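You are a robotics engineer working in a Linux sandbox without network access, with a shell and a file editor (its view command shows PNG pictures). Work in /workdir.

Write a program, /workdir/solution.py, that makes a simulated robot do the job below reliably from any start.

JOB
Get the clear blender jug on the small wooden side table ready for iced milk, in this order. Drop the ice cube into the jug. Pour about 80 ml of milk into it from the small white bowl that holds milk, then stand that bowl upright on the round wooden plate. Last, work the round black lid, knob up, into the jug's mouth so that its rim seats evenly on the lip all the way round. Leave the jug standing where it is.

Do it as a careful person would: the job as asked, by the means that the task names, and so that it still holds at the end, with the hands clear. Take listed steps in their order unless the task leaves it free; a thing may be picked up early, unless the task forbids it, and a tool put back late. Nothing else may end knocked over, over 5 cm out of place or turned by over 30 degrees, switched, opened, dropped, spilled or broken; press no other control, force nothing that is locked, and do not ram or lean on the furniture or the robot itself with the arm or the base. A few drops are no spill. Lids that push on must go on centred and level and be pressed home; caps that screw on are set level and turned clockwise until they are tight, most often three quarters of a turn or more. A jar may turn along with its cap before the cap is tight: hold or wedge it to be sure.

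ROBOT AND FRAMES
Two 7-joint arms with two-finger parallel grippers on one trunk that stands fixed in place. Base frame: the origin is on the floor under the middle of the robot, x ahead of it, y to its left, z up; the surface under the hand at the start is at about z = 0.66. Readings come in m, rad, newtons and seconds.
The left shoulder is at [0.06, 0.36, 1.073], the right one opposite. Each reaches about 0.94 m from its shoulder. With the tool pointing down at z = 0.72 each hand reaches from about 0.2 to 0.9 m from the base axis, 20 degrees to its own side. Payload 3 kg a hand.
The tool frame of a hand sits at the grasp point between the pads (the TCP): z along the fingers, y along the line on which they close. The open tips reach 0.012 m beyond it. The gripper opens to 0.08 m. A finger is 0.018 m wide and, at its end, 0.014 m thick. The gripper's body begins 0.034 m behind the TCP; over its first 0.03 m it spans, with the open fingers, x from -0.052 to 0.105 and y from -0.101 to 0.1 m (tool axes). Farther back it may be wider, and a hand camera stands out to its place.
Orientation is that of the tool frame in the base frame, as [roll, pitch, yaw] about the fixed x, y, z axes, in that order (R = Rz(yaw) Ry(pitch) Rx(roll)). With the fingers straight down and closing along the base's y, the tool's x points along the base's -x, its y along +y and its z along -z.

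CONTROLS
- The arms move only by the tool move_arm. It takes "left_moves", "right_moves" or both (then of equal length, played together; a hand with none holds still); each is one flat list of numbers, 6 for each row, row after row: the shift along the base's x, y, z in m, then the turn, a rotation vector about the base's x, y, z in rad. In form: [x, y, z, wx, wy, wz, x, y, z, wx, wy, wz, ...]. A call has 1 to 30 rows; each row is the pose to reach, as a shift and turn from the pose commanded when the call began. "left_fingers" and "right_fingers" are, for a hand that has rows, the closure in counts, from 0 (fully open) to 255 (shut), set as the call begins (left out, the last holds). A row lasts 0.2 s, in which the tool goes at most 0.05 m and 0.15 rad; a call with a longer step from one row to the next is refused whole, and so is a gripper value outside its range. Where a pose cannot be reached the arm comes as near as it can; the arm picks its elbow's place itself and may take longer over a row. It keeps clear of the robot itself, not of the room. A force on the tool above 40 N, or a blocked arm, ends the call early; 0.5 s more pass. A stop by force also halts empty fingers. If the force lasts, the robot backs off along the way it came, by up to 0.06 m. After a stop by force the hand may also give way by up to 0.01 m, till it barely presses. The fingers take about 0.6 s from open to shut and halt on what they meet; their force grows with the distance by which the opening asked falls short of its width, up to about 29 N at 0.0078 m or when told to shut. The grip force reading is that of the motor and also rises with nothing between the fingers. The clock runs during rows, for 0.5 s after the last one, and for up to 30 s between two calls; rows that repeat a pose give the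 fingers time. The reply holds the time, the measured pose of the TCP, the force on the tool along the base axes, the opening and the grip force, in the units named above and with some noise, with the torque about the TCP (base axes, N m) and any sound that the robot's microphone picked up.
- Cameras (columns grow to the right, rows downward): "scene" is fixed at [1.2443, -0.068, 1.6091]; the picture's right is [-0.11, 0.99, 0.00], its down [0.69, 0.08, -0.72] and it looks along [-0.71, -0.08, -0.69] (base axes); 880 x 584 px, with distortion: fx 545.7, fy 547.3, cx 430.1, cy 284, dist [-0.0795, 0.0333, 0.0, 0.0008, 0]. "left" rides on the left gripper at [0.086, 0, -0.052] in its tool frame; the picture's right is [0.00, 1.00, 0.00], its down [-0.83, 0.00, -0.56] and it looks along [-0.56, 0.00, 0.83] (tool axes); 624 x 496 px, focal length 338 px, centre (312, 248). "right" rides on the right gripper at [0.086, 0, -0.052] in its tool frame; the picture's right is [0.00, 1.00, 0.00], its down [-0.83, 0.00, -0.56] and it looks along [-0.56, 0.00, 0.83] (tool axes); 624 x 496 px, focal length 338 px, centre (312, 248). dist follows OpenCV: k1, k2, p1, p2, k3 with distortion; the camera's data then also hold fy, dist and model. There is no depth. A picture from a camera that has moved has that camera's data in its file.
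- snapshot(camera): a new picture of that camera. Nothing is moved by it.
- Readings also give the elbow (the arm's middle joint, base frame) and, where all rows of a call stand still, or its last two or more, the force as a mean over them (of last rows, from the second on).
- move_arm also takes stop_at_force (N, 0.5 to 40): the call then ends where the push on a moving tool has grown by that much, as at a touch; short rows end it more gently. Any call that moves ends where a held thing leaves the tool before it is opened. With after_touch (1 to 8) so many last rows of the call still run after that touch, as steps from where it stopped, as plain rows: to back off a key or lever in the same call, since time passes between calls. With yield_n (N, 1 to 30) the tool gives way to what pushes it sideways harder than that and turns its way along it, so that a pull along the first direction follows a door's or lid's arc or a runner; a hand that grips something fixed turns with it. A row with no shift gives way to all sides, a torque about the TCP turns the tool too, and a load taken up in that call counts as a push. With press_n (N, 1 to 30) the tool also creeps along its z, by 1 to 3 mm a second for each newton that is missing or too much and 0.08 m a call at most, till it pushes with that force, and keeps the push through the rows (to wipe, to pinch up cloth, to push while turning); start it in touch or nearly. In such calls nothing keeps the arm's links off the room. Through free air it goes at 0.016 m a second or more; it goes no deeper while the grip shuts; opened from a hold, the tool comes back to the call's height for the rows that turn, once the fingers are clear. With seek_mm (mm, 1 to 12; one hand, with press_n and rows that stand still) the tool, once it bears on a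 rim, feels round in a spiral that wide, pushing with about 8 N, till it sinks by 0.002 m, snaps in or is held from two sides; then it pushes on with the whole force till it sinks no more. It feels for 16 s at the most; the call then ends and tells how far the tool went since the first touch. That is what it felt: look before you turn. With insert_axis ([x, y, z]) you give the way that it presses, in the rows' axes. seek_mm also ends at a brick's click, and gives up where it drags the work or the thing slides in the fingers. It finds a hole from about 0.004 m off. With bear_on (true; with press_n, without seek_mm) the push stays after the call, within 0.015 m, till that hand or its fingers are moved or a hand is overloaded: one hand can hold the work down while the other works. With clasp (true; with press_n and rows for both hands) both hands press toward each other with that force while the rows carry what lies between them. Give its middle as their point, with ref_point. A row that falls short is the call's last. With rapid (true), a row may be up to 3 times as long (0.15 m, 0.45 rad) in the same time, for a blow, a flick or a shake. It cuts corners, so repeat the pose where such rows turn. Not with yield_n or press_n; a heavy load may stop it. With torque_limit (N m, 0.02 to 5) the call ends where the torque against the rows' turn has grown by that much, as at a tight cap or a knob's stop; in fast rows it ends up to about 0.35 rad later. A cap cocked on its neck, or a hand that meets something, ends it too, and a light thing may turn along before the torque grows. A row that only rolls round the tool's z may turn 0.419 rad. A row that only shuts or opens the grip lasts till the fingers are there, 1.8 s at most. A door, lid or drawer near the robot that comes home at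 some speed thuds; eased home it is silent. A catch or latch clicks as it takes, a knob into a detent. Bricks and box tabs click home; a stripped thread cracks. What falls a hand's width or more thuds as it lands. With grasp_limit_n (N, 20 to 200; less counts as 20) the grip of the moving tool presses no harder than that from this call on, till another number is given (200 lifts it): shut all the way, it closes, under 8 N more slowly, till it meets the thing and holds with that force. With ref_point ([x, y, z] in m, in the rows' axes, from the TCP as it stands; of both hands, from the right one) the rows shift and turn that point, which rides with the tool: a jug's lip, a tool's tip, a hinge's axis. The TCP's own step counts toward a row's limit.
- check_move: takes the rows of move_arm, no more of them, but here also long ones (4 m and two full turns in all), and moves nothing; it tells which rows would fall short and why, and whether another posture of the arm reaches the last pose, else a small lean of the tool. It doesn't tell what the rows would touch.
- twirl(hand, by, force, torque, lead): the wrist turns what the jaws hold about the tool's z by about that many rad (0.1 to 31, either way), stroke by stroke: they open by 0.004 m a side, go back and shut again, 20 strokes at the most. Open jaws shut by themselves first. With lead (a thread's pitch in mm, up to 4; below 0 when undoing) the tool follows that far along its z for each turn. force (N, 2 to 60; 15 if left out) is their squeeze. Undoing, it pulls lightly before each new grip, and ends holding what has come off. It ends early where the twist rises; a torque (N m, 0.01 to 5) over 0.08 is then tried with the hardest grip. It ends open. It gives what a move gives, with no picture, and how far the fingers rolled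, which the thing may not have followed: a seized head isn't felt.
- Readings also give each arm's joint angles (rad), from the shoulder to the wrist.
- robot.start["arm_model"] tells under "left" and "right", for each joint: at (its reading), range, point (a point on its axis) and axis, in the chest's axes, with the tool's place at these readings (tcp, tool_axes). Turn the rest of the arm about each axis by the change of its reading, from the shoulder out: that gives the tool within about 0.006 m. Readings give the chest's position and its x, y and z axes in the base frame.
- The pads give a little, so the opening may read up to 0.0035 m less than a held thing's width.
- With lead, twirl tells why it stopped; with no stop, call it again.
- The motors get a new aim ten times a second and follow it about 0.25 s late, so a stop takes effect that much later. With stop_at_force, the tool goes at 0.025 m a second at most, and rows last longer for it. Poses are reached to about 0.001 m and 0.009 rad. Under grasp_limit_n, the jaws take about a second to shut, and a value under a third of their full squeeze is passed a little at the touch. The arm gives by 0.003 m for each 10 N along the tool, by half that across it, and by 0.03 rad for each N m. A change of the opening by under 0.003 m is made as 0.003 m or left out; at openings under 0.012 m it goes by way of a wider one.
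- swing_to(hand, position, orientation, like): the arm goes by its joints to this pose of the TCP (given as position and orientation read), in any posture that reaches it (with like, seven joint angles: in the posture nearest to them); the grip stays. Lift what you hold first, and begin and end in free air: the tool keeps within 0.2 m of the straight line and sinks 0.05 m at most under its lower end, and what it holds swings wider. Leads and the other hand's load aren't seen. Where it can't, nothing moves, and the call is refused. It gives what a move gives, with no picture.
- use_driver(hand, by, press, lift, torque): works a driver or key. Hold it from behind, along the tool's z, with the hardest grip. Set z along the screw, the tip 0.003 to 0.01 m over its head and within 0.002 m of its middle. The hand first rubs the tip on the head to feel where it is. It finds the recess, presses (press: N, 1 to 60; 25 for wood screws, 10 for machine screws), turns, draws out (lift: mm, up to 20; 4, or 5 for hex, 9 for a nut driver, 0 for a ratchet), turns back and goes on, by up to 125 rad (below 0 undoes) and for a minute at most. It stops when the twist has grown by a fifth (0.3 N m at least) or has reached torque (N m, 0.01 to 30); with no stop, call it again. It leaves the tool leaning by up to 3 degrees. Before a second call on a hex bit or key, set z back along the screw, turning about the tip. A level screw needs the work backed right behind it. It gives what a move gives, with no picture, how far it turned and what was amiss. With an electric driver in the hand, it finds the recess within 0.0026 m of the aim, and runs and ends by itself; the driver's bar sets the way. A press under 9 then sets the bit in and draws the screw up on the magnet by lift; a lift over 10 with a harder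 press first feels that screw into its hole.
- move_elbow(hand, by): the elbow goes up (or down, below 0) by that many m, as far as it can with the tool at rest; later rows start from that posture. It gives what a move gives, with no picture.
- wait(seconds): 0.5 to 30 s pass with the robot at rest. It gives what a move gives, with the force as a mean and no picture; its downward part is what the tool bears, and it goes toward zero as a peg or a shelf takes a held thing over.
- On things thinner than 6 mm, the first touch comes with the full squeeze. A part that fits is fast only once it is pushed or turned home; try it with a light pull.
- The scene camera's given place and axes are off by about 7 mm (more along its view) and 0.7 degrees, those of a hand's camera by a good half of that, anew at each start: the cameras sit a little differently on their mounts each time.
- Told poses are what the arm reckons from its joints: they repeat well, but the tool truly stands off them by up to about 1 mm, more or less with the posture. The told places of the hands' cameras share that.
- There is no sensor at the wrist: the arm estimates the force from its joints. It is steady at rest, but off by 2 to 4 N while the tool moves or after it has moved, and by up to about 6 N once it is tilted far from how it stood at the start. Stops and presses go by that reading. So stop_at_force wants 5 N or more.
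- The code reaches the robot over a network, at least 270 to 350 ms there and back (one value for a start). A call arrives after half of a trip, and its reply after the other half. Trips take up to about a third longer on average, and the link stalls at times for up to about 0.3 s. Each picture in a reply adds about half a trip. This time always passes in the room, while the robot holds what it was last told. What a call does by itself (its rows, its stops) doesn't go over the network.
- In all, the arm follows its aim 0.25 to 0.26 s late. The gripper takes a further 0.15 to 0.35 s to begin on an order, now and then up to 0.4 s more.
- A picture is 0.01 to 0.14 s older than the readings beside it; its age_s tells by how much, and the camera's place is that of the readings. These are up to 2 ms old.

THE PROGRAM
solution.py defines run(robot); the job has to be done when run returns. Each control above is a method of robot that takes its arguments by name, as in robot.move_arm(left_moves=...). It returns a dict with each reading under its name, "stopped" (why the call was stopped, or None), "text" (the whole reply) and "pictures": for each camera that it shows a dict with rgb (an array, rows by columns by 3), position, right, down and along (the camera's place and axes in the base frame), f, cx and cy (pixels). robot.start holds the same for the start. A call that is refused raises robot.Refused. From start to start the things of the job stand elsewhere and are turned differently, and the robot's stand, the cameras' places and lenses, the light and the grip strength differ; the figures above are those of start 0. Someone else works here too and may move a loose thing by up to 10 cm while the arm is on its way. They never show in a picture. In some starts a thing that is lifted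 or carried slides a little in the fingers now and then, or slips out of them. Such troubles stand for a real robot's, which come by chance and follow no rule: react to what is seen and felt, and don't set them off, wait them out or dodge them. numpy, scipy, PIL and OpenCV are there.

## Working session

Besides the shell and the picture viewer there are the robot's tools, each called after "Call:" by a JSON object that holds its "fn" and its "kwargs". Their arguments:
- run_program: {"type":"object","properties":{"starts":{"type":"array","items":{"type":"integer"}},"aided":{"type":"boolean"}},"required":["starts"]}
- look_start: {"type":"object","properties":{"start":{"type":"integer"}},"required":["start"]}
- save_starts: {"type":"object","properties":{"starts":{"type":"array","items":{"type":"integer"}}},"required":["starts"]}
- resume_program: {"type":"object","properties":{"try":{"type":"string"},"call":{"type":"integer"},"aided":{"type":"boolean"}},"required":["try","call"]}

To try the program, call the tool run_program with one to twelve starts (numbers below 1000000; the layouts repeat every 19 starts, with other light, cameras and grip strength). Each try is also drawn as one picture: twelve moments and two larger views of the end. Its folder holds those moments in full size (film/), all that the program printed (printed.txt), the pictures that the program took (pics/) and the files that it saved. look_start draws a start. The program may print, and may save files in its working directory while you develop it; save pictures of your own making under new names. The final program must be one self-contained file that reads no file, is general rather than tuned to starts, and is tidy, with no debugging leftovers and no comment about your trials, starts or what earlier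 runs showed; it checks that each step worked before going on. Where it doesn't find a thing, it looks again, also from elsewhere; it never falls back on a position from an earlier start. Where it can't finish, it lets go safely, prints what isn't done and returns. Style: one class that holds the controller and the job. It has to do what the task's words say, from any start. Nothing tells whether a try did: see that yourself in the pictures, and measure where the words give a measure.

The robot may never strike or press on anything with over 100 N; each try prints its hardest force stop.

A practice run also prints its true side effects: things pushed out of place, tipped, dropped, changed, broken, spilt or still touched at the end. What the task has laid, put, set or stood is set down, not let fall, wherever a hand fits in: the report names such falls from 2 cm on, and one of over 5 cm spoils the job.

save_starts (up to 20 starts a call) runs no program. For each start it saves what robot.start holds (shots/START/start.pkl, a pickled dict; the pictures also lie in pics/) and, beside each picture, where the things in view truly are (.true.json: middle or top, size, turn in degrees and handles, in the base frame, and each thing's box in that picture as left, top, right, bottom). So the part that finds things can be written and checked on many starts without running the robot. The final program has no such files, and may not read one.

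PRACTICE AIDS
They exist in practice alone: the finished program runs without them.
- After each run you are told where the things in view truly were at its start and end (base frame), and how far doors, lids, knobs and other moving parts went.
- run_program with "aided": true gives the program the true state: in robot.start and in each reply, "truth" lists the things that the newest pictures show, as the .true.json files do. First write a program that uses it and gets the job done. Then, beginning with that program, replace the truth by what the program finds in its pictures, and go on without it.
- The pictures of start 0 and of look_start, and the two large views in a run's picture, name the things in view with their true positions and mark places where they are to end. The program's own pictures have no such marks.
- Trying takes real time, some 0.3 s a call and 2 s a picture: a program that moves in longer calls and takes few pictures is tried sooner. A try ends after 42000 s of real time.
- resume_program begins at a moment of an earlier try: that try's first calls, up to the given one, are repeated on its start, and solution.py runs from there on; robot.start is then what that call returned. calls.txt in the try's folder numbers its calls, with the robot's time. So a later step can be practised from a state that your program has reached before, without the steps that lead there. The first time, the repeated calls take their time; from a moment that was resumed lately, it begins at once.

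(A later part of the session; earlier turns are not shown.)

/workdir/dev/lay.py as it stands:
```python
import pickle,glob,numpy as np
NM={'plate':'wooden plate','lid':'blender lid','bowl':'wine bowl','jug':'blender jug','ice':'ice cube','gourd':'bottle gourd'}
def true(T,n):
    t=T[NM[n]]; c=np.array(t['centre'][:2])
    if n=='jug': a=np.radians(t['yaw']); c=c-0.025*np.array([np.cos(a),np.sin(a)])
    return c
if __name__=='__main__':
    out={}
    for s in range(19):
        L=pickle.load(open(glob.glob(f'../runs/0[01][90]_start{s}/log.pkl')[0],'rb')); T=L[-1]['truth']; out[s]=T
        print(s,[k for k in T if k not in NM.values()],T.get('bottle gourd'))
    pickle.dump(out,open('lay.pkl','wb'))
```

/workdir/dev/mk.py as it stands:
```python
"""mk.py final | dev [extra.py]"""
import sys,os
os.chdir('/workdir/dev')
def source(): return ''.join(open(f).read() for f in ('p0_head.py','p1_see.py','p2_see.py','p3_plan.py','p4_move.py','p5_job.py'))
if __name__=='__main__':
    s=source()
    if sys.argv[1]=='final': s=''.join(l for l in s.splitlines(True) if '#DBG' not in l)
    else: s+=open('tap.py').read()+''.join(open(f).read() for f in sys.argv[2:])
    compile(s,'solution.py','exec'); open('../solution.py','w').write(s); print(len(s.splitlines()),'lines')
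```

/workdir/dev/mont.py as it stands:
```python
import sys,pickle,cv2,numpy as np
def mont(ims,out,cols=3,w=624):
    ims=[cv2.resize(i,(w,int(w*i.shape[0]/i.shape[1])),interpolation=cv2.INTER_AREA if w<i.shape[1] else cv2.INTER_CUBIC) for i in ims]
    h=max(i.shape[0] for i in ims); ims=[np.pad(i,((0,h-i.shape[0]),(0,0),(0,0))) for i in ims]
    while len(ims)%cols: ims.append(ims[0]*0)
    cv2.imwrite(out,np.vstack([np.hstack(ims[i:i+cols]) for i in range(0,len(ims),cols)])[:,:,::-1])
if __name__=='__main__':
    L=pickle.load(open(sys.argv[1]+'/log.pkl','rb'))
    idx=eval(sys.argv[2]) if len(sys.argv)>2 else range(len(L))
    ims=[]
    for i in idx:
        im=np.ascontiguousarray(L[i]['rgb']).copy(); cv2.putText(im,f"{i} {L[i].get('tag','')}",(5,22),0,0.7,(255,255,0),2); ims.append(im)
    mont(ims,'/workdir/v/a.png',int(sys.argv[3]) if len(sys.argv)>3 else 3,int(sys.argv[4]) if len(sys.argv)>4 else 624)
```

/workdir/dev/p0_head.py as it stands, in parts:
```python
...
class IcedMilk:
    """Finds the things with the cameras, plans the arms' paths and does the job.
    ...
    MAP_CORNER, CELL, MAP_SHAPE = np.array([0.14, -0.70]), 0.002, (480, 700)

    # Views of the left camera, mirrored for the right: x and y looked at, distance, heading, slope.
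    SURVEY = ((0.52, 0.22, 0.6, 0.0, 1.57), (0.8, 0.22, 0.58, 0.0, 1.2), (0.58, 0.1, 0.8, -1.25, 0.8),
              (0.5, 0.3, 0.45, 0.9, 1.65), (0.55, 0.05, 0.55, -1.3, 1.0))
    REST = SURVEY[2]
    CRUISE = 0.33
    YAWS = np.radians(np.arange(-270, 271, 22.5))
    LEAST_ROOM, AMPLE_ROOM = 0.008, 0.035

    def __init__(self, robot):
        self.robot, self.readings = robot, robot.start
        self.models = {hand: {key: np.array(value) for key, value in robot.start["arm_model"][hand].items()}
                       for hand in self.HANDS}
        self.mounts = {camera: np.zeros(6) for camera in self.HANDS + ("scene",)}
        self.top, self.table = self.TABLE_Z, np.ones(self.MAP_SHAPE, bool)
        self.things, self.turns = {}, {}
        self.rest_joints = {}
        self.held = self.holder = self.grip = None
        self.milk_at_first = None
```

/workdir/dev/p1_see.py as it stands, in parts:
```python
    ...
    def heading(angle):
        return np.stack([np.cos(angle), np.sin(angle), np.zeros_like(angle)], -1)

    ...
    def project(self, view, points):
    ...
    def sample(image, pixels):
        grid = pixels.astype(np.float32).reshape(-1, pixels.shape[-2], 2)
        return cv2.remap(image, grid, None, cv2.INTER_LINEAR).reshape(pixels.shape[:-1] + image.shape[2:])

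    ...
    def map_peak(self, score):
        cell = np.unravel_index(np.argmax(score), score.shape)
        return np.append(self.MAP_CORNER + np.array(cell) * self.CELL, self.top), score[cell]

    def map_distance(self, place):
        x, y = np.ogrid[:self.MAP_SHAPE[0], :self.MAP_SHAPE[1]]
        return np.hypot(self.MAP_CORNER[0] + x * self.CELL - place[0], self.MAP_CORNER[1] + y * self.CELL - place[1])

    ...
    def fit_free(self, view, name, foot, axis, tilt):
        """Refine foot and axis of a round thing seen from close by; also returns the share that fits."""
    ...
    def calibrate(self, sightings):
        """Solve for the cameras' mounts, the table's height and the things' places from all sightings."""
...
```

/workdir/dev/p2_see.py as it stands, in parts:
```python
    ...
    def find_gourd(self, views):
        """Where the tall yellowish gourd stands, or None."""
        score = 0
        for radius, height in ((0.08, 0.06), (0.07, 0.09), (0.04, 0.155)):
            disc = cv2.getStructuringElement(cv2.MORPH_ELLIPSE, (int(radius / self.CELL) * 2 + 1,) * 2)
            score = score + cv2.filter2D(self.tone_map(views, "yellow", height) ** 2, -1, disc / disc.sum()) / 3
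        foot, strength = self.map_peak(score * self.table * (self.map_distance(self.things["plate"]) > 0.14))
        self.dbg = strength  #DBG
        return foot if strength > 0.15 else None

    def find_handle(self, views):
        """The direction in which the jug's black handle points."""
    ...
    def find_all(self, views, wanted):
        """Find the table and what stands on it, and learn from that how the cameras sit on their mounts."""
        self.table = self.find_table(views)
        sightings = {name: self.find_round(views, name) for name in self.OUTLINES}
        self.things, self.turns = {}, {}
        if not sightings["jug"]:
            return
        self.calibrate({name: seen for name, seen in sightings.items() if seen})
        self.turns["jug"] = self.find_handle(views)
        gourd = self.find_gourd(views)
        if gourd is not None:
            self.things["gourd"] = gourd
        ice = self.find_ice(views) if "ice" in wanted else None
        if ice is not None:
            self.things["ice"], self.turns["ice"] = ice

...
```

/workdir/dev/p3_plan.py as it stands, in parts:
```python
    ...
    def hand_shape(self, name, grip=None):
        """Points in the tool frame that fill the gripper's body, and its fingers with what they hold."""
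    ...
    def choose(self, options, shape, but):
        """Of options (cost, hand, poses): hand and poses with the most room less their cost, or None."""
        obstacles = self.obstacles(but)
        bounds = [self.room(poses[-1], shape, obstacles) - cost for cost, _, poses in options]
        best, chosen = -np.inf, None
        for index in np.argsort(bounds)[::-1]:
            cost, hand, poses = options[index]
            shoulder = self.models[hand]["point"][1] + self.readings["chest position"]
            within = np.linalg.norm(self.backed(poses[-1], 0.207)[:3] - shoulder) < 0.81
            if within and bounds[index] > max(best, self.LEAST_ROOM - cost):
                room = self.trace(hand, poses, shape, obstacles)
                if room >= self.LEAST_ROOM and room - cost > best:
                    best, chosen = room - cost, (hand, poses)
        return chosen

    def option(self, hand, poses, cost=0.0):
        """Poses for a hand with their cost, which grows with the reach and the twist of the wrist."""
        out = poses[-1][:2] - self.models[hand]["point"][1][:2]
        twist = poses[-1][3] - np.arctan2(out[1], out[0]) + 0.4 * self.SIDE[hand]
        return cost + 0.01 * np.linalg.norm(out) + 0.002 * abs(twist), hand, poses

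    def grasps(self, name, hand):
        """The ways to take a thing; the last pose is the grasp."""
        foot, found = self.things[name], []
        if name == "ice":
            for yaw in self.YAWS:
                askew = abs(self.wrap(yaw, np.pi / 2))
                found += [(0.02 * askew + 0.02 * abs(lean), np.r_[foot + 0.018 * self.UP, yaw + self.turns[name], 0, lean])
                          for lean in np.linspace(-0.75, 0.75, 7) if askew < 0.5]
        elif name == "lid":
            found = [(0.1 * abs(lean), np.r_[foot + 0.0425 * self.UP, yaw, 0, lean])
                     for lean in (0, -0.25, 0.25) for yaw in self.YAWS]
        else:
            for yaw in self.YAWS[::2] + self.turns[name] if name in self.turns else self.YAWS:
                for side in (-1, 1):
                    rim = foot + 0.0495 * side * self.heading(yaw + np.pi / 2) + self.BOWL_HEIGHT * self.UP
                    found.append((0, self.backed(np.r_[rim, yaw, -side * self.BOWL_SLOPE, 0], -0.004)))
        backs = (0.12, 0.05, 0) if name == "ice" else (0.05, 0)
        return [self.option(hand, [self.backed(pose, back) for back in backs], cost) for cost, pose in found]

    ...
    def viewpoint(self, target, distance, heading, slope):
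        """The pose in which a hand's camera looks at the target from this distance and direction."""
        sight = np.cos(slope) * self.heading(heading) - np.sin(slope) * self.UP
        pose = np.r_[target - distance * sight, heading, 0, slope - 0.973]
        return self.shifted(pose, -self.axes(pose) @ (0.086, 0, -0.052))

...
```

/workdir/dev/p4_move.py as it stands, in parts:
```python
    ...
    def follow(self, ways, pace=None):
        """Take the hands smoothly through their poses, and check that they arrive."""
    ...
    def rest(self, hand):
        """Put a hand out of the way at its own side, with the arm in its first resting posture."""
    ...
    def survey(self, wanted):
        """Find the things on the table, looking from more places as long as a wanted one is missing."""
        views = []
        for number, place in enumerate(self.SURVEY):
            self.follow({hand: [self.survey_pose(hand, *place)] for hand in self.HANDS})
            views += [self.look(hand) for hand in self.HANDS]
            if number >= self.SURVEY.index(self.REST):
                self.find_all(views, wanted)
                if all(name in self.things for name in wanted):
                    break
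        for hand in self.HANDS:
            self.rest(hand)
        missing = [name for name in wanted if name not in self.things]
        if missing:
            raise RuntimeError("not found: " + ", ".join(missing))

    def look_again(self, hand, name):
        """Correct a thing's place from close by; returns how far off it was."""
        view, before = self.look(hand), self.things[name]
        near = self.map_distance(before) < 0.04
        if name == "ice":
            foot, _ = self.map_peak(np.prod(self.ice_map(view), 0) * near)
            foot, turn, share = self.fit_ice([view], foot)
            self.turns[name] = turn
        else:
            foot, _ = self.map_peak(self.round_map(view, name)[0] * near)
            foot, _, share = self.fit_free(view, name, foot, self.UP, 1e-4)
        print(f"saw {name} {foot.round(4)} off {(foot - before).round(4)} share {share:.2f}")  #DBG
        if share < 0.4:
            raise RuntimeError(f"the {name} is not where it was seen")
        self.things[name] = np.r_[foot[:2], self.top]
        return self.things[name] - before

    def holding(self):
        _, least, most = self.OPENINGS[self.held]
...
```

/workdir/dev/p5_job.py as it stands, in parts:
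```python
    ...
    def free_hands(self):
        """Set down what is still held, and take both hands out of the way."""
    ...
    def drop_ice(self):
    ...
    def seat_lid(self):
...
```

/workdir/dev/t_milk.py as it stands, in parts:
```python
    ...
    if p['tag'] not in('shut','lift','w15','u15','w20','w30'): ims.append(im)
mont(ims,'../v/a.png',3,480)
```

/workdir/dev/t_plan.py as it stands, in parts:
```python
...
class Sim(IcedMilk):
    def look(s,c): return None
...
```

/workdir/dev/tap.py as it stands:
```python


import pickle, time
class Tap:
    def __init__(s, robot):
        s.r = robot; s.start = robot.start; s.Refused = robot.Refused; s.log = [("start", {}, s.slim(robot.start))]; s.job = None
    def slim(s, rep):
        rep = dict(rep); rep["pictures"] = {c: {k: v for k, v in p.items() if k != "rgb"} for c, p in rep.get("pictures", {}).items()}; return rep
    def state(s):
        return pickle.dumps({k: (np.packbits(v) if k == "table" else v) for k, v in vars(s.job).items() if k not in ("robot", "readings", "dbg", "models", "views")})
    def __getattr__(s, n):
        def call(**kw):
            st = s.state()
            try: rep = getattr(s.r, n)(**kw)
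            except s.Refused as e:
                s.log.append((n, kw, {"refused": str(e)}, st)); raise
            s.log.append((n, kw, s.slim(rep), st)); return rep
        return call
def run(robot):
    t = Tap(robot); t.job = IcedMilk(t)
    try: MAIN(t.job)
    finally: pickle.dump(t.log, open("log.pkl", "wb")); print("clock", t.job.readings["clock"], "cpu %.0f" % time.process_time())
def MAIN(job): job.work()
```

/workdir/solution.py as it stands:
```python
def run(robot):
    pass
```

```bash
cd /workdir/dev && python3 - <<'E'
s=open('p3_plan.py').read()
s=s.replace('''            shoulder = self.models[hand]["point"][1] + self.readings["chest position"]
''','').replace('[:3] - shoulder)','[:3] - self.shoulders[hand])').replace('self.models[hand]["point"][1]','self.shoulders[hand]')
s=s.replace('''        return cost + 0.01 * np.linalg.norm(out) + 0.002 * abs(twist), hand, poses''','''        across = max(0, -self.SIDE[hand] * poses[-1][1] - 0.15)
        return cost + 0.01 * np.linalg.norm(out) + 0.002 * abs(twist) + 0.08 * across, hand, poses''').replace('0.02 * askew + 0.02 * abs(lean)','0.02 * askew + 0.04 * abs(lean)')
open('p3_plan.py','w').write(s)
s=open('p0_head.py').read()
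s=s.replace('0.008, 0.035','0.008, 0.028').replace('''        self.mounts =''','''        self.shoulders = {hand: self.models[hand]["point"][1] + robot.start["chest position"] for hand in self.HANDS}
        self.mounts =''')
open('p0_head.py','w').write(s)
E
python3 t_plan.py "range(19,57)" | awk '{printf "%s; ", $0}'; cat > m1.py <<'E'
def MAIN(job):
    job.free_hands(); job.survey(("ice","jug","bowl","plate","lid"))
    job.drop_ice(); job.seat_lid(); job.free_hands()
    job.look("left"); job.look("right")
E
python3 mk.py dev m1.py
```

```text
19  T162 B49 sw0 near 0.43 cpu1.6; 20  T171 B45 sw2 near 0.36 cpu1.8; 21  T214 B69 sw0 near 0.37 cpu1.6; 22  T219 B70 sw1 near 0.47 cpu1.5; 23  T219 B64 sw0 near 0.41 cpu2.1; 24  T160 B45 sw0 near 0.37 cpu1.3; 25  T177 B53 sw0 near 0.41 cpu1.0; 26  T174 B45 sw1 near 0.38 cpu1.3; 27  T159 B46 sw1 near 0.28 cpu0.9; 28  T205 B65 sw2 near 0.38 cpu1.4; 29 Trying again: no hand can get at the ice T191 B48 sw2 near 0.27 cpu1.5; 30  T180 B47 sw0 near 0.41 cpu1.1; 31  T213 B48 sw0 near 0.34 cpu1.3; 32 Trying again: no hand can get at the ice | Trying again: no hand can get at the ice | Trying again: no hand can get at the ice | Not done: the ice cube is not in the jug | Not done: the milk is not poured | Not done: the bowl is not on the plate | Not done: the lid is not seated T45 B0 sw0 near 0.41 cpu0.5; 33  T167 B47 sw0 near 0.35 cpu1.4; 34  T225 B74 sw1 near 0.40 cpu1.4; 35 Trying again: no hand can get at the ice T215 B63 sw2 near 0.31 cpu1.5; 36  T163 B49 sw0 near 0.43 cpu1.2; 37  T171 B43 sw0 near 0.36 cpu1.0; 38  T160 B47 sw0 near 0.43 cpu2.2; 39  T166 B44 sw1 near 0.33 cpu1.3; 40  T221 B68 sw0 near 0.31 cpu2.5; 41  T165 B44 sw1 near 0.32 cpu1.1; 42 Trying again: no hand can get at the ice T228 B71 sw0 near 0.41 cpu1.5; 43  T156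 B45 sw0 near 0.44 cpu1.0; 44  T186 B52 sw0 near 0.41 cpu1.3; 45  T170 B45 sw2 near 0.30 cpu1.8; 46  T174 B50 sw0 near 0.35 cpu1.0; 47 Trying again: no hand can get at the ice | Trying again: no hand can get at the ice | Trying again: no hand can get at the ice | Not done: the ice cube is not in the jug | Not done: the milk is not poured | Not done: the bowl is not on the plate | Not done: the lid is not seated T45 B0 sw0 near 0.61 cpu0.5; 48  T177 B45 sw2 near 0.29 cpu1.4; 49 Trying again: the L hand fell short of its pose T235 B78 sw2 near 0.34 cpu1.4; 50  T256 B48 sw1 near 0.34 cpu2.1; 51 Trying again: no hand can get at the ice T187 B47 sw0 near 0.41 cpu1.4; 52  T226 B70 sw1 near 0.37 cpu1.4; 53  T215 B68 sw2 near 0.33 cpu2.1; 54  T218 B70 sw1 near 0.39 cpu1.3; 55  T171 B53 sw0 near 0.47 cpu1.0; 56 Trying again: no hand can get at the ice T171 B47 sw1 near 0.38 cpu1.0; 1016 lines
```

Call:
{"fn": "run_program", "kwargs": {"starts": [0,1], "aided": true}}

```text
start 0: the program crashed; ended at 96 s after 44 calls; force stops 0; side effects: none; picture: runs/014_start0/film.png
truly, at the start (base frame, m): ice cube middle [0.576, -0.34, 0.674], turned 16.0 degrees; blender jug middle [0.41, -0.051, 0.763], turned -17.0 degrees; wine bowl middle [0.709, 0.147, 0.687], turned -43.0 degrees; wooden plate middle [0.735, -0.315, 0.669], turned -10.0 degrees; blender lid middle [0.465, -0.352, 0.679], turned 86.0 degrees
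truly, at the end (base frame, m): ice cube middle [0.398, -0.038, 0.706], turned 28.0 degrees; blender jug middle [0.41, -0.052, 0.763], turned -17.0 degrees; wine bowl middle [0.709, 0.147, 0.687], turned -43.0 degrees; wooden plate middle [0.735, -0.315, 0.669], turned -10.0 degrees; blender lid middle [0.469, -0.357, 0.679], turned 85.0 degrees; bottle gourd middle [0.75, -0.064, 0.765], turned 90.0 degrees
saw ice [ 0.5752 -0.3359  0.6602] off [-0.0028  0.0065  0.    ] share 0.72
pick ice right [173.   0.   0.] w 0.0302
bring ice jug right [45.  0.  0.] t 47.3
saw jug [ 0.3891 -0.0462  0.6627] off [ 0.0021 -0.0002  0.0025] share 0.82
saw jug [ 0.3917 -0.0444  0.6606] off [0.0027 0.0018 0.0004] share 0.75
saw jug [ 0.3914 -0.0429  0.6604] off [-0.0003  0.0015  0.0001] share 0.51
saw lid [ 0.4669 -0.3566  0.6613] off [-0.0003 -0.0028  0.0011] share 0.88
pick lid right [22.  0.  0.] w 0.051
grip lid [-0.0003 -0.0046  0.042 ] tilt [-0.9  0.2] share 0.63 w 0.051
bring lid jug right [68.  0.  1.] t 93.6
clock 96.2 cpu 5
Traceback (most recent call last):
  File "solution.py", line 1010, in run
    try: MAIN(t.job)
         ~~~~^^^^^^^
  File "solution.py", line 1015, in MAIN
    job.drop_ice(); job.seat_lid(); job.free_hands()
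                    ~~~~~~~~~~~~^^
  File "solution.py", line 950, in seat_lid
    yaw = self.bring("lid", "jug")[0][3]
          ~~~~~~~~~~^^^^^^^^^^^^^^
  File "solution.py", line 860, in bring
    self.follow({hand: [self.raised(self.pose(hand)), above]})
    ~~~~~~~~~~~^^^^^^^^^^^^^^^^^^^^^^^^^^^^^^^^^^^^^^^^^^^^^^^
  File "solution.py", line 709, in follow
    raise RuntimeError(f"a move was stopped: {stopped}")
RuntimeError: a move was stopped: stopped in row 6 (right hand): the held thing left the tool; the commanded pose is now the measured one

start 1: the program ran to its end; ended at 120 s after 55 calls; force stops 0; side effects: none; picture: runs/014_start1/film.png
truly, at the start (base frame, m): ice cube middle [0.316, -0.019, 0.674], turned -35.0 degrees; blender jug middle [0.456, -0.001, 0.763], turned 178.0 degrees; wine bowl middle [0.492, 0.206, 0.687], turned -79.0 degrees; wooden plate middle [0.629, -0.323, 0.669], turned 86.0 degrees; blender lid middle [0.402, -0.334, 0.679], turned -97.0 degrees; bottle gourd middle [0.7, 0.038, 0.765], turned 90.0 degrees
truly, at the end (base frame, m): ice cube middle [0.502, 0.021, 0.702], turned 45.0 degrees; blender jug middle [0.456, -0.001, 0.763], turned 178.0 degrees; wine bowl middle [0.492, 0.206, 0.687], turned -79.0 degrees; wooden plate middle [0.629, -0.323, 0.669], turned 86.0 degrees; blender lid middle [0.481, -0.001, 0.872], turned -52.0 degrees
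saw ice [ 0.3159 -0.0181  0.6608] off [-0.0007  0.0019  0.    ] share 0.85
pick ice right [147.   0.  29.] w 0.03
bring ice jug right [68.  0.  0.] t 46.0
saw jug [ 0.4803 -0.002   0.6626] off [-0.0012  0.0007  0.0018] share 0.74
saw jug [ 0.4807 -0.0023  0.6624] off [ 0.0004 -0.0002  0.0016] share 0.76
saw jug [ 4.81e-01 -5.00e-04  6.61e-01] off [0.0003 0.0018 0.0002] share 0.57
saw lid [ 0.402  -0.3343  0.6605] off [-0.0004 -0.0013 -0.0003] share 0.85
pick lid right [22.  0.  0.] w 0.0509
grip lid [ 0.0007 -0.0006  0.0424] tilt [-1.2 -0.2] share 0.71 w 0.0509
bring lid jug right [68.  0.  1.] t 88.8
grip lid [-0.0001 -0.0011  0.0424] tilt [1.4 1.1] share 0.63 w 0.0509
lid gap 0.0021 at [ 4.7960e-01 -3.0000e-04  8.9850e-01  1.1816e+00 -7.6000e-03 -6.0000e-03] F [0.2, -0.7, 3.2]
pressed [ 4.8030e-01  1.0000e-04  8.9600e-01  1.1836e+00 -1.2600e-02 -5.0000e-03] F [1.2, -0.3, 8.6]
clock 118.5 cpu 6
```

```bash
cd /workdir; ls runs/014_start1/pics/*.png | xargs -n1 basename | tr '\n' ' '; python3 - <<'E'
import glob,cv2,sys
sys.path.insert(0,'dev')
from mont import mont
fs=sorted(glob.glob('runs/014_start1/pics/*.png'))[3:]
ims=[]
for f in fs:
    im=cv2.imread(f)[:,:,::-1].copy(); cv2.putText(im,f.split('/')[-1],(5,30),0,1,(255,255,0),2); ims.append(im)
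mont(ims,'v/a.png',5,390)
E
```

```text
000_left.png 000_right.png 000_scene.png 006_left.png 007_right.png 009_left.png 010_right.png 013_left.png 014_right.png 020_right.png 029_right.png 032_right.png 037_right.png 039_right.png 043_right.png 045_right.png 050_right.png 056_right.png 059_right.png 068_right.png 071_left.png 072_right.png 
```

View /workdir/v/a.png

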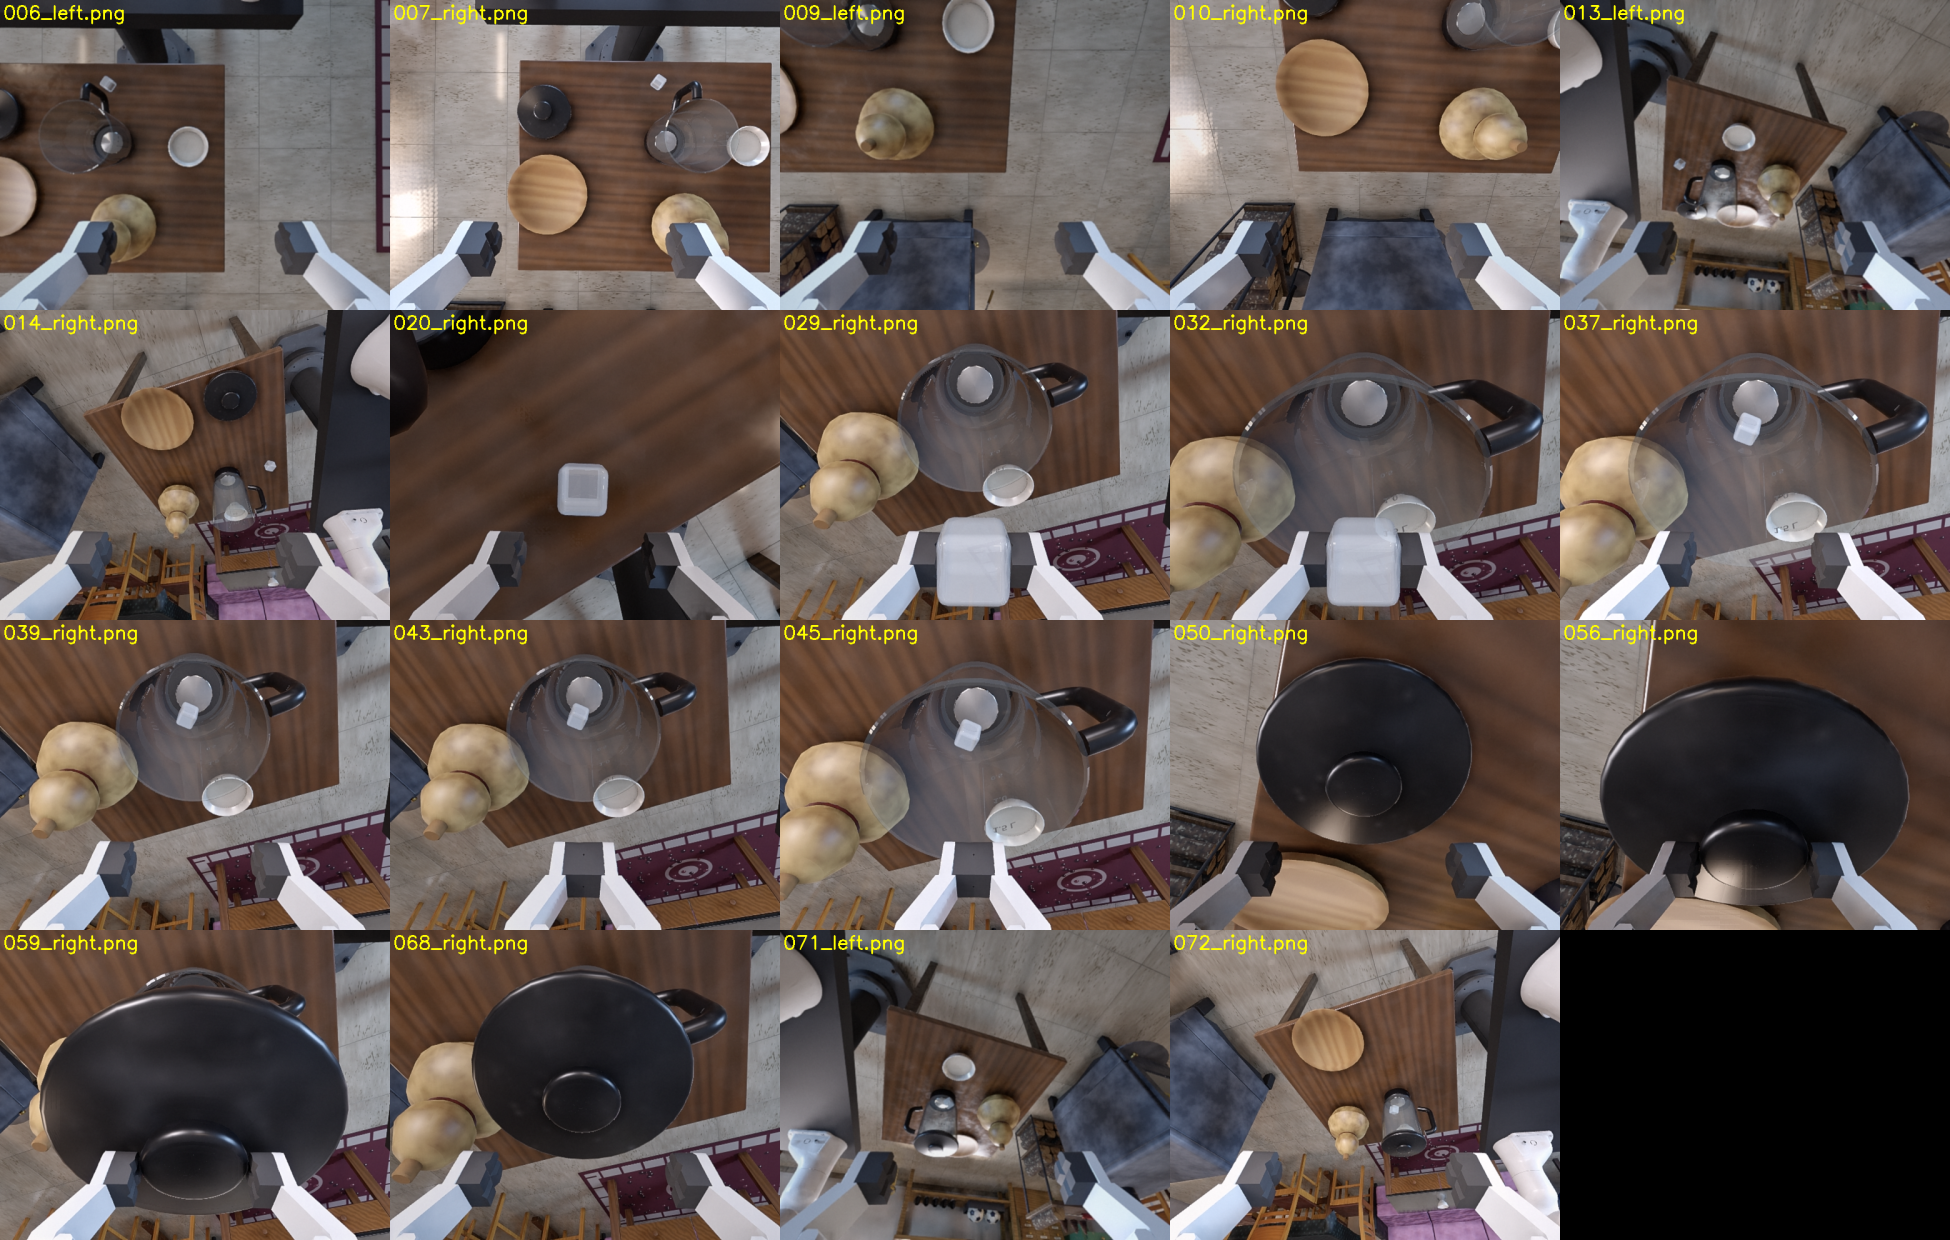

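```bash
cd /workdir/dev && cat > rep.py <<'E'
"""load logged runs and rebuild the job's state at any snapshot"""
import pickle,glob,sys,time,numpy as np,mk
from lay import *
from mont import mont
exec(compile(mk.source(),'src','exec'))
np.set_printoptions(suppress=True,linewidth=200)
class Run:
    def __init__(s,d):
        s.d=d if '/' in d else '/workdir/runs/'+d; s.L=pickle.load(open(s.d+'/log.pkl','rb')); s.start=s.L[0][2]
        fs=[f for f in sorted(glob.glob(s.d+'/pics/*.png')) if '/000_' not in f]; s.shots=[]; rd=s.start; T={}
        fs=fs[len(fs)-sum(e[0]=='snapshot' for e in s.L):]
        for e in s.L:
            t=e[2].get('truth') or []
            T={**T,**{x['name']:x for x in (t['things'] if isinstance(t,dict) else t)}}
            if 'left_position' in e[2]: rd=e[2]
            if e[0]=='snapshot': s.shots.append(dict(cam=e[1]['camera'],rep=e[2],rd=rd,T=T,st=e[3],f=fs[len(s.shots)],by=e[4] if len(e)>4 else ''))
    def job(s,k=None):
        J=IcedMilk(s)
        if k is not None:
            st=pickle.loads(s.shots[k]['st']); st['table']=np.unpackbits(st['table']).reshape(J.MAP_SHAPE)>0; vars(J).update(st)
        return J
    def snapshot(s,camera): return {'pictures':{camera:dict(s.cur['rep']['pictures'][camera],rgb=cv2.imread(s.cur['f'])[:,:,::-1].copy())}}
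    def view(s,J,k):
        s.cur=s.shots[k]; J.readings=s.cur['rd']; return J.look(s.cur['cam'])
    def by(s,*names): return [k for k,x in enumerate(s.shots) if all(n in x['by'] for n in names)]
def runs(*pats): return [Run(d[:-8]) for p in pats for d in sorted(glob.glob(f'/workdir/runs/{p}/log.pkl'),key=lambda d:(d[:17],int(d.split('start')[1][:-8])))]
E
python3 - <<'E'
s=open('tap.py').read()
s=s.replace('''            st = s.state()
''','''            st = s.state(); f = sys._getframe(1); by = []
            while f: by.append(f.f_code.co_name + (":" + str(f.f_locals["name"]) if "name" in f.f_locals else "")); f = f.f_back
''').replace('s.slim(rep), st))','s.slim(rep), st, by))').replace('import pickle, time','import pickle, time, sys\nnp.set_printoptions(suppress=True)')
open('tap.py','w').write(s)
E
python3 - <<'E'
from rep import *
ims=[]
for R in runs('014*'):
  for k in (7,8,12):
    J=R.job(k); v=R.view(J,k); f,_,sh=J.fit_free(v,'jug',J.things['jug'],J.UP,1e-4)
    a0=np.arctan2(*(v['position']-f)[1::-1]); r=np.arange(0.080,0.055,-0.000125)
    P=f+r[:,None,None]*J.heading(a0+np.radians(np.arange(-180,180,0.25)))+0.2062*J.UP
    im=J.sample(v['rgb'],J.project(v,P)); im=np.clip(im*1.7,0,255).astype('u1')
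    for rr in range(56,80,4): y=(80-rr)*8; cv2.line(im,(0,y),(14,y),(255,0,0)); cv2.line(im,(713,y),(727,y),(255,0,0)); cv2.putText(im,str(rr),(15,y+4),0,0.4,(255,255,0))
    ims.append(im)
mont(ims,'../v/a.png',1,1440)
E
```

```text
(no output)
```

View /workdir/v/a.png

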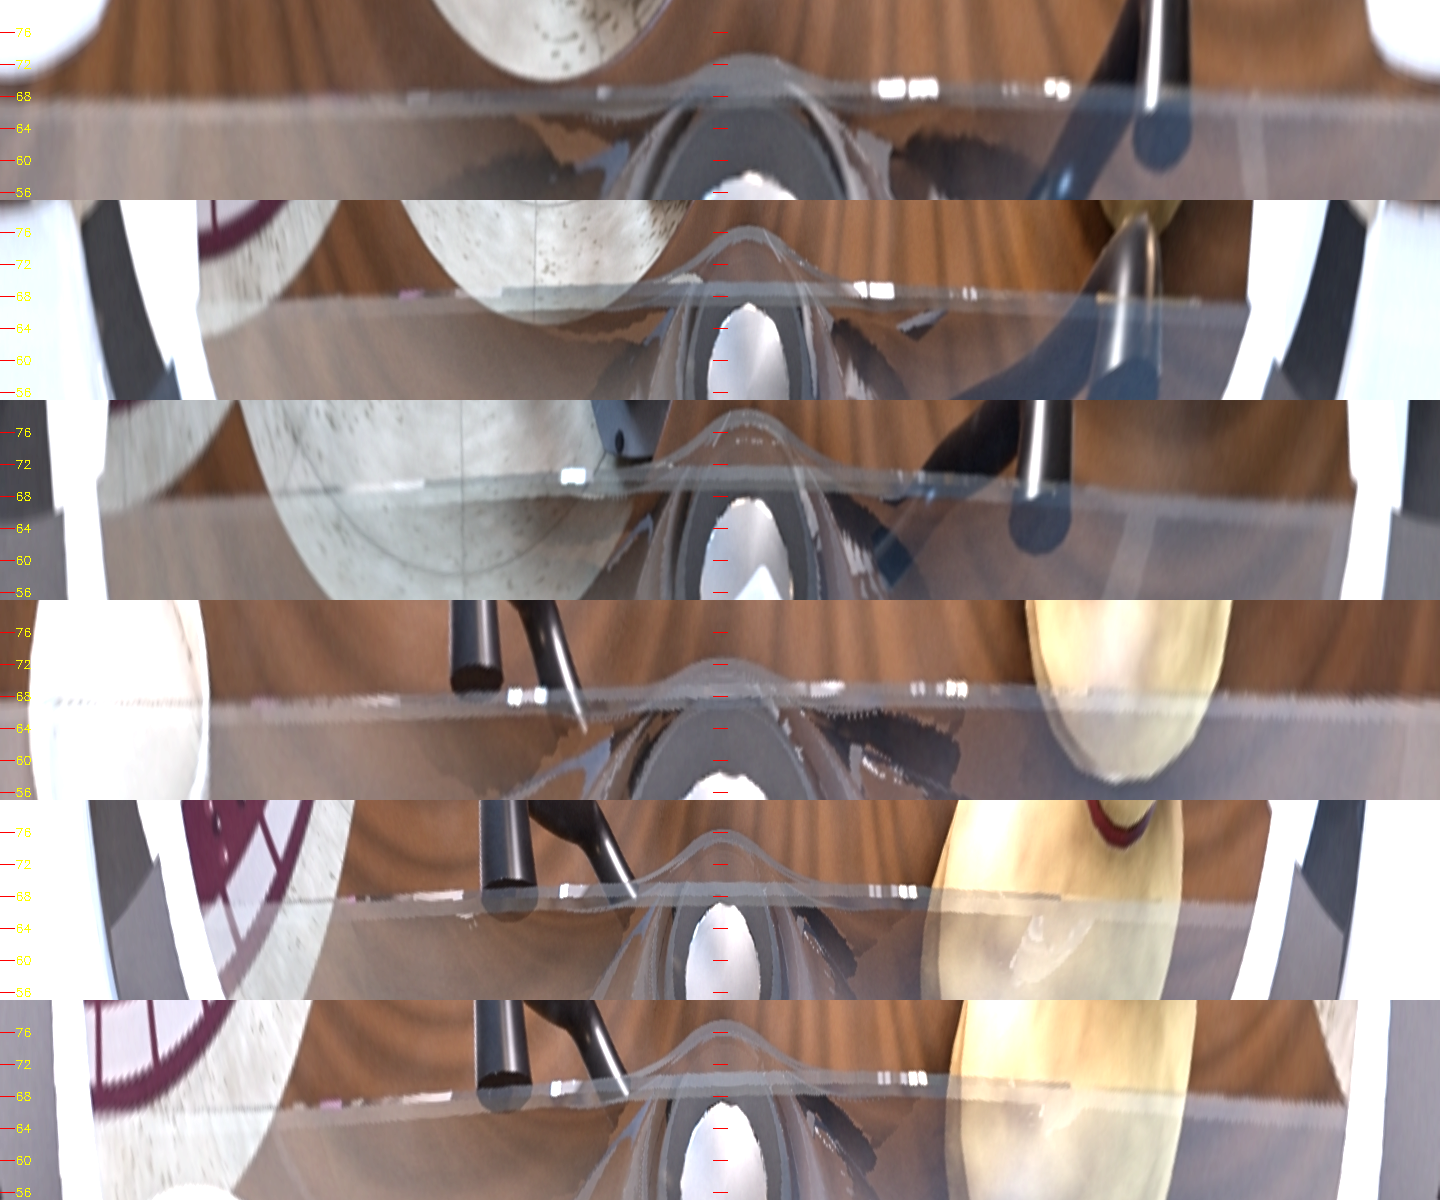

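```bash
cd /workdir/dev && python3 - <<'E'
s=open('p4_move.py').read()
s=s.replace('''            raise RuntimeError("not found: " + ", ".join(missing))
''','''            raise RuntimeError("not found: " + ", ".join(missing))
        if not self.calibrated:
            for hand in self.HANDS:
                views += self.inspect_jug(hand)
            self.find_all(views, wanted)
            self.calibrated = True

    def inspect_jug(self, hand):
        """Close views into the jug, from opposite sides as far as the arm allows."""
        mouth = self.things["jug"] + self.JUG_HEIGHT * self.UP
        options = [self.option(hand, [self.viewpoint(mouth, distance, yaw + turn, slope)
                                      for turn in (-span * self.SIDE[hand], 0)], distance - 0.03 * span)
                   for yaw in self.YAWS for span in (2.9, 1.6, 0.8) for distance, slope in ((0.21, 1.3), (0.28, 1.0))]
        plan, views = self.choose(options, self.hand_shape("lid"), ()), []
        self.rest(self.OTHER[hand])
        for pose in plan[1] if plan else ():
            self.follow({hand: [pose]})
            views.append(self.look(hand))
        return views
''')
open('p4_move.py','w').write(s)
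s=open('p0_head.py').read()
s=s.replace('''        self.top, self.table =''','''        self.calibrated = False
        self.top, self.table =''')
open('p0_head.py','w').write(s)
s=open('p2_see.py').read()
a=s.index('        self.things, self.turns = {}, {}'); b=s.index('        gourd = self.find_gourd')
s=s[:a]+'''        sightings = {name: seen for name, seen in sightings.items() if seen}
        jug = self.things.get("jug") if self.calibrated else None
        self.things = {name: np.median([foot for _, foot, _ in seen], 0) for name, seen in sightings.items()}
        if jug is not None and np.linalg.norm(self.things.get("jug", jug) - jug) < 0.012:
            self.things["jug"] = jug
        elif "jug" in self.things:
            if not self.calibrated:
                self.calibrate(sightings)
            self.turns["jug"] = self.find_handle(views)
'''+s[b:]
s=s.replace('''        foot, strength = self.map_peak(score * self.table * (self.map_distance(self.things["plate"]) > 0.14))''','''        if "plate" in self.things:
            score = score * (self.map_distance(self.things["plate"]) > 0.14)
        foot, strength = self.map_peak(score * self.table)''')
open('p2_see.py','w').write(s)
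E
python3 t_plan.py "range(19)" | grep -c Trying; python3 mk.py dev
```

```text
0
1039 lines
```

Call:
{"fn": "run_program", "kwargs": {"starts": [0,5,9,12], "aided": true}}

```text
start 0: the program ran to its end; ended at 280 s after 113 calls; force stops 0; side effects: none; picture: runs/015_start0/film.png
truly, at the start (base frame, m): ice cube middle [0.576, -0.34, 0.674], turned 16.0 degrees; blender jug middle [0.41, -0.051, 0.763], turned -17.0 degrees; wine bowl middle [0.709, 0.147, 0.687], turned -43.0 degrees; wooden plate middle [0.735, -0.315, 0.669], turned -10.0 degrees; blender lid middle [0.465, -0.352, 0.679], turned 86.0 degrees
truly, at the end (base frame, m): blender jug middle [0.41, -0.051, 0.763], turned -17.0 degrees; wine bowl middle [0.57, 0.087, 0.687], turned -67.0 degrees; wooden plate middle [0.735, -0.315, 0.669], turned -10.0 degrees; blender lid middle [0.465, -0.352, 0.679], turned 86.0 degrees
saw ice [ 0.577  -0.3401  0.6593] off [ 0.0001 -0.0005  0.    ] share 0.66
pick ice right [172.   0.   0.] w 0.0387
bring ice jug right [45.  0.  0.] t 101.3
saw jug [ 0.3865 -0.0437  0.6593] off [ 0.0005  0.0002 -0.0001] share 0.78
saw bowl [0.7098 0.1468 0.6568] off [ 0.0023  0.0002 -0.0025] share 0.82
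pick bowl right [-45.  19.   0.] w 0.0062
saw bowl [0.7101 0.1475 0.6568] off [ 0.0003  0.0007 -0.0025] share 0.82
pick bowl right [ 68. -19.   0.] w 0.0026
grip bowl [ 0.0012 -0.0275  0.0644] tilt [-0.8 -1.1] share 0.69 w 0.0026
bring bowl jug right [68. 33. -2.] t 163.1
grip bowl [-0.     -0.0277  0.069 ] tilt [-0.2 -1. ] share 0.67 w 0.0026
saw jug [ 0.3888 -0.0423  0.6568] off [ 0.0024  0.0014 -0.0025] share 0.73
grip bowl [ 0.     -0.0275  0.0689] tilt [-0.3  0.1] share 0.69 w 0.0026
milk 105.4 poured 0.0
grip bowl [-0.0001 -0.0275  0.0689] tilt [-0.3  0.4] share 0.68 w 0.0026
milk 20.4 poured 85.1
bring bowl plate right [ 45. -19.   3.] t 197.7
grip bowl [ 0.0003 -0.0274  0.0683] tilt [0.3 0. ] share 0.69 w 0.0026
saw plate [ 0.7367 -0.3148  0.6574] off [ 0.001  -0.0016 -0.002 ] share 0.96
grip bowl [ 0.0005 -0.0273  0.0682] tilt [ 0.3 -0.1] share 0.69 w 0.0026
put bowl [ 0.7367 -0.3141  0.6752] stopped in row 4 (right hand): the force on the tool changed by as much as was asked; the commanded pose now lies on the row's line, as far along as the tool got F [-2.8, 0.8, 1.5]
Trying again: the bowl met something above its place
bring bowl (np.float64(0.5720000000000001), np.float64(0.08600000000000008)) right [ 45. -19.   2.] t 215.6
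grip bowl [-0.0007 -0.0272  0.0715] tilt [-1.  -0.7] share 0.69 w 0.0026
grip bowl [-0.0019 -0.0266  0.0762] tilt [ 0.1 -1.5] share 0.70 w 0.0022
put bowl [0.5723 0.0864 0.6571] None F [-2.0, 0.3, -1.6]
Trying again: no hand can get at the bowl
Trying again: no hand can get at the bowl
Not done: the bowl is not on the plate
Not done: the lid is not seated
clock 278.2 cpu 18

start 5: the program ran to its end; ended at 281 s after 121 calls; force stops 0; side effects: cunca was dropped, not set down; picture: runs/015_start5/film.png
truly, at the start (base frame, m): ice cube middle [0.574, -0.205, 0.674], turned 29.0 degrees; blender jug middle [0.384, -0.049, 0.763], turned 136.0 degrees; wine bowl middle [0.49, 0.226, 0.687], turned -127.0 degrees; wooden plate middle [0.791, -0.287, 0.669], turned 59.0 degrees; blender lid middle [0.377, -0.3, 0.679], turned 0.0 degrees
truly, at the end (base frame, m): blender jug middle [0.384, -0.049, 0.763], turned 136.0 degrees; wine bowl middle [0.42, -0.078, 0.731], turned -115.0 degrees; wooden plate middle [0.791, -0.287, 0.669], turned 59.0 degrees; blender lid middle [0.377, -0.3, 0.679], turned 0.0 degrees
saw ice [ 0.5733 -0.2046  0.6596] off [-0.001   0.0011  0.    ] share 0.73
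pick ice right [-62.   0.  14.] w 0.03
bring ice jug right [68.  0.  0.] t 100.7
saw jug [ 0.4037 -0.0671  0.658 ] off [ 0.0016  0.0007 -0.0016] share 0.78
saw bowl [0.4899 0.2261 0.6569] off [ 0.0002  0.0018 -0.0026] share 0.83
pick bowl right [45. 19.  0.] w 0.0047
saw bowl [0.4889 0.2238 0.6568] off [-0.001  -0.0023 -0.0027] share 0.81
pick bowl right [23. 19.  0.] w 0.0046
saw bowl [0.4925 0.2229 0.6566] off [ 0.0036 -0.0009 -0.0029] share 0.83
pick bowl right [45. 19.  0.] w 0.0049
saw bowl [0.492  0.2206 0.6567] off [-0.0005 -0.0023 -0.0029] share 0.82
pick bowl right [67. 19.  0.] w 0.0036
grip bowl [-0.0037  0.025   0.0652] tilt [1.2 3.5] share 0.61 w 0.0034
bring bowl jug right [ 68. -32.   5.] t 172.2
grip bowl [-0.0018  0.0257  0.0676] tilt [1.7 1.6] share 0.60 w 0.0027
saw jug [ 0.4024 -0.0678  0.6593] off [-0.0013 -0.0007 -0.0003] share 0.88
grip bowl [-0.0021  0.0257  0.0681] tilt [-0.2 -0.2] share 0.61 w 0.0027
milk 115.8 poured 0.0
grip bowl [-0.0044  0.0283  0.0743] tilt [ 2.8 -6.9] share 0.35 w 0.0023
milk 165.3 poured -49.6
grip bowl [-0.0054  0.0307  0.0795] tilt [ 1.3 -3.8] share 0.33 w 0.0023
milk 163.6 poured -47.9
grip bowl [-0.0021  0.0221  0.0711] tilt [-1.7  1.1] share 0.28 w 0.0021
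Trying again: the bowl has slid in the fingers
bring bowl (np.float64(0.48000000000000004), np.float64(0.17400000000000004)) right [45. 13.  3.] t 256.8
Trying again: a move was stopped: stopped in row 3 (right hand): the held thing left the tool; the commanded pose is now the measured one
Trying again: no hand can get at the bowl
Not done: the milk is not poured
Not done: the bowl is not on the plate
Not done: the lid is not seated
clock 280.3 cpu 16

start 9: the program ran to its end; ended at 259 s after 109 calls; force stops 0; side effects: none; picture: runs/015_start9/film.png
truly, at the start (base frame, m): ice cube middle [0.398, -0.178, 0.674], turned 142.0 degrees; blender jug middle [0.536, -0.079, 0.763], turned 114.0 degrees; wine bowl middle [0.677, 0.177, 0.687], turned 137.0 degrees; wooden plate middle [0.72, -0.323, 0.669], turned 1.0 degrees; blender lid middle [0.43, -0.304, 0.679], turned -87.0 degrees
truly, at the end (base frame, m): blender jug middle [0.536, -0.079, 0.763], turned 114.0 degrees; wine bowl middle [0.514, 0.149, 0.687], turned 158.0 degrees; wooden plate middle [0.72, -0.323, 0.669], turned 1.0 degrees; blender lid middle [0.43, -0.304, 0.679], turned -87.0 degrees
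saw ice [ 0.3979 -0.1796  0.6597] off [-0.0001 -0.0014  0.    ] share 0.81
pick ice right [52.  0.  0.] w 0.0299
bring ice jug right [45.  0.  0.] t 97.9
saw jug [ 0.5481 -0.1027  0.6584] off [ 0.0019 -0.0003 -0.0012] share 0.78
saw bowl [0.6783 0.1767 0.6576] off [ 0.0018  0.0007 -0.002 ] share 0.83
pick bowl right [ 90. -19.   0.] w 0.0062
saw bowl [0.6794 0.1764 0.6579] off [ 0.0011 -0.0003 -0.0018] share 0.83
pick bowl right [ 68. -19.   0.] w 0.0026
grip bowl [ 0.003  -0.0268  0.0619] tilt [ 0.1 -0.7] share 0.52 w 0.0026
bring bowl jug right [112.  31.  -3.] t 140.9
grip bowl [ 0.003  -0.0267  0.0617] tilt [0.1 0.1] share 0.52 w 0.0026
saw jug [ 0.5472 -0.1003  0.658 ] off [-0.0008  0.0024 -0.0016] share 0.80
grip bowl [ 0.0029 -0.0267  0.0615] tilt [ 0.2 -0. ] share 0.52 w 0.0026
milk 89.9 poured 0.0
grip bowl [ 0.0027 -0.0266  0.062 ] tilt [-0.3  0.3] share 0.51 w 0.0026
milk 9.1 poured 80.8
bring bowl plate right [112. -20.   1.] t 176.4
grip bowl [ 0.0039 -0.0268  0.0613] tilt [0.7 0.3] share 0.51 w 0.0026
saw plate [ 0.7209 -0.3227  0.6583] off [ 0.0011 -0.0001 -0.0014] share 0.83
grip bowl [ 0.0026 -0.0271  0.0618] tilt [-0.3 -0.5] share 0.52 w 0.0026
put bowl [ 0.7215 -0.322   0.6778] stopped in row 4 (right hand): the force on the tool changed by as much as was asked; the commanded pose now lies on the row's line, as far along as the tool got F [0.5, 1.8, 1.6]
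Trying again: the bowl met something above its place
bring bowl (np.float64(0.514), np.float64(0.14600000000000002)) right [ 90. -20.   1.] t 191.4
grip bowl [ 0.003  -0.0274  0.0614] tilt [-0.1  0.2] share 0.51 w 0.0026
grip bowl [ 0.003  -0.027   0.0616] tilt [0.1 0.2] share 0.49 w 0.0026
put bowl [0.5143 0.1472 0.6601] None F [-0.2, -0.1, 4.8]
Trying again: no hand can get at the bowl
Trying again: no hand can get at the bowl
Not done: the bowl is not on the plate
Not done: the lid is not seated
clock 257.4 cpu 18

start 12: the program ran to its end; ended at 301 s after 113 calls; force stops 0; side effects: cunca tipped; cunca was dropped, not set down; picture: runs/015_start12/film.png
truly, at the start (base frame, m): ice cube middle [0.758, 0.085, 0.674], turned -45.0 degrees; blender jug middle [0.694, -0.157, 0.763], turned -169.0 degrees; wine bowl middle [0.421, -0.291, 0.687], turned 83.0 degrees; wooden plate middle [0.413, 0.251, 0.669], turned -118.0 degrees; blender lid middle [0.755, 0.281, 0.679], turned 15.0 degrees
truly, at the end (base frame, m): blender jug middle [0.695, -0.157, 0.763], turned -170.0 degrees; wine bowl middle [0.719, -0.151, 0.731], turned 130.0 degrees; wooden plate middle [0.413, 0.251, 0.669], turned -118.0 degrees; blender lid middle [0.755, 0.281, 0.679], turned 15.0 degrees
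saw ice [0.7575 0.0852 0.6596] off [-0.0013 -0.      0.    ] share 0.80
pick ice left [-46.   0.   0.] w 0.0301
bring ice jug left [-68.   0. -17.] t 95.5
saw jug [ 0.7192 -0.1525  0.6585] off [ 0.0002 -0.0003 -0.0011] share 0.69
saw bowl [ 0.4201 -0.2918  0.6596] off [-0.0007 -0.0013 -0.    ] share 0.83
pick bowl right [22. 19.  0.] w 0.0027
grip bowl [0.0033 0.0269 0.0621] tilt [-1.6 -1.4] share 0.53 w 0.0027
bring bowl jug right [ 23. -33.  -4.] t 132.2
grip bowl [-0.0025  0.0297  0.065 ] tilt [-4.3  4.6] share 0.34 w 0.0025
saw jug [ 0.7196 -0.152   0.6593] off [ 0.0005  0.0005 -0.0004] share 0.74
grip bowl [-0.0089  0.0319  0.0682] tilt [-3.9  4.2] share 0.40 w 0.0025
milk 51.3 poured 0.0
grip bowl [-0.0089  0.0398  0.0812] tilt [ 3.  -8.1] share 0.62 w 0.0023
milk 2.8 poured 48.5
grip bowl [-0.0106  0.0423  0.086 ] tilt [-2.3  0.9] share 0.52 w 0.0022
milk 40.0 poured 11.3
grip bowl [-0.0106  0.0436  0.0841] tilt [ 1.3 -3.1] share 0.60 w 0.0022
milk 40.0 poured 11.3
grip bowl [-0.0106  0.0435  0.0855] tilt [-1.  -0.7] share 0.57 w 0.0022
milk 34.9 poured 16.4
Trying again: too little milk comes out
bring bowl (np.float64(0.5740000000000001), np.float64(-0.009999999999999898)) right [135.  19.   9.] t 274.5
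Trying again: a move was stopped: stopped in row 12 (right hand): the held thing left the tool; the commanded pose is now the measured one
Trying again: no hand can get at the bowl
Not done: the milk is not poured
Not done: the bowl is not on the plate
Not done: the lid is not seated
clock 299.5 cpu 16
```

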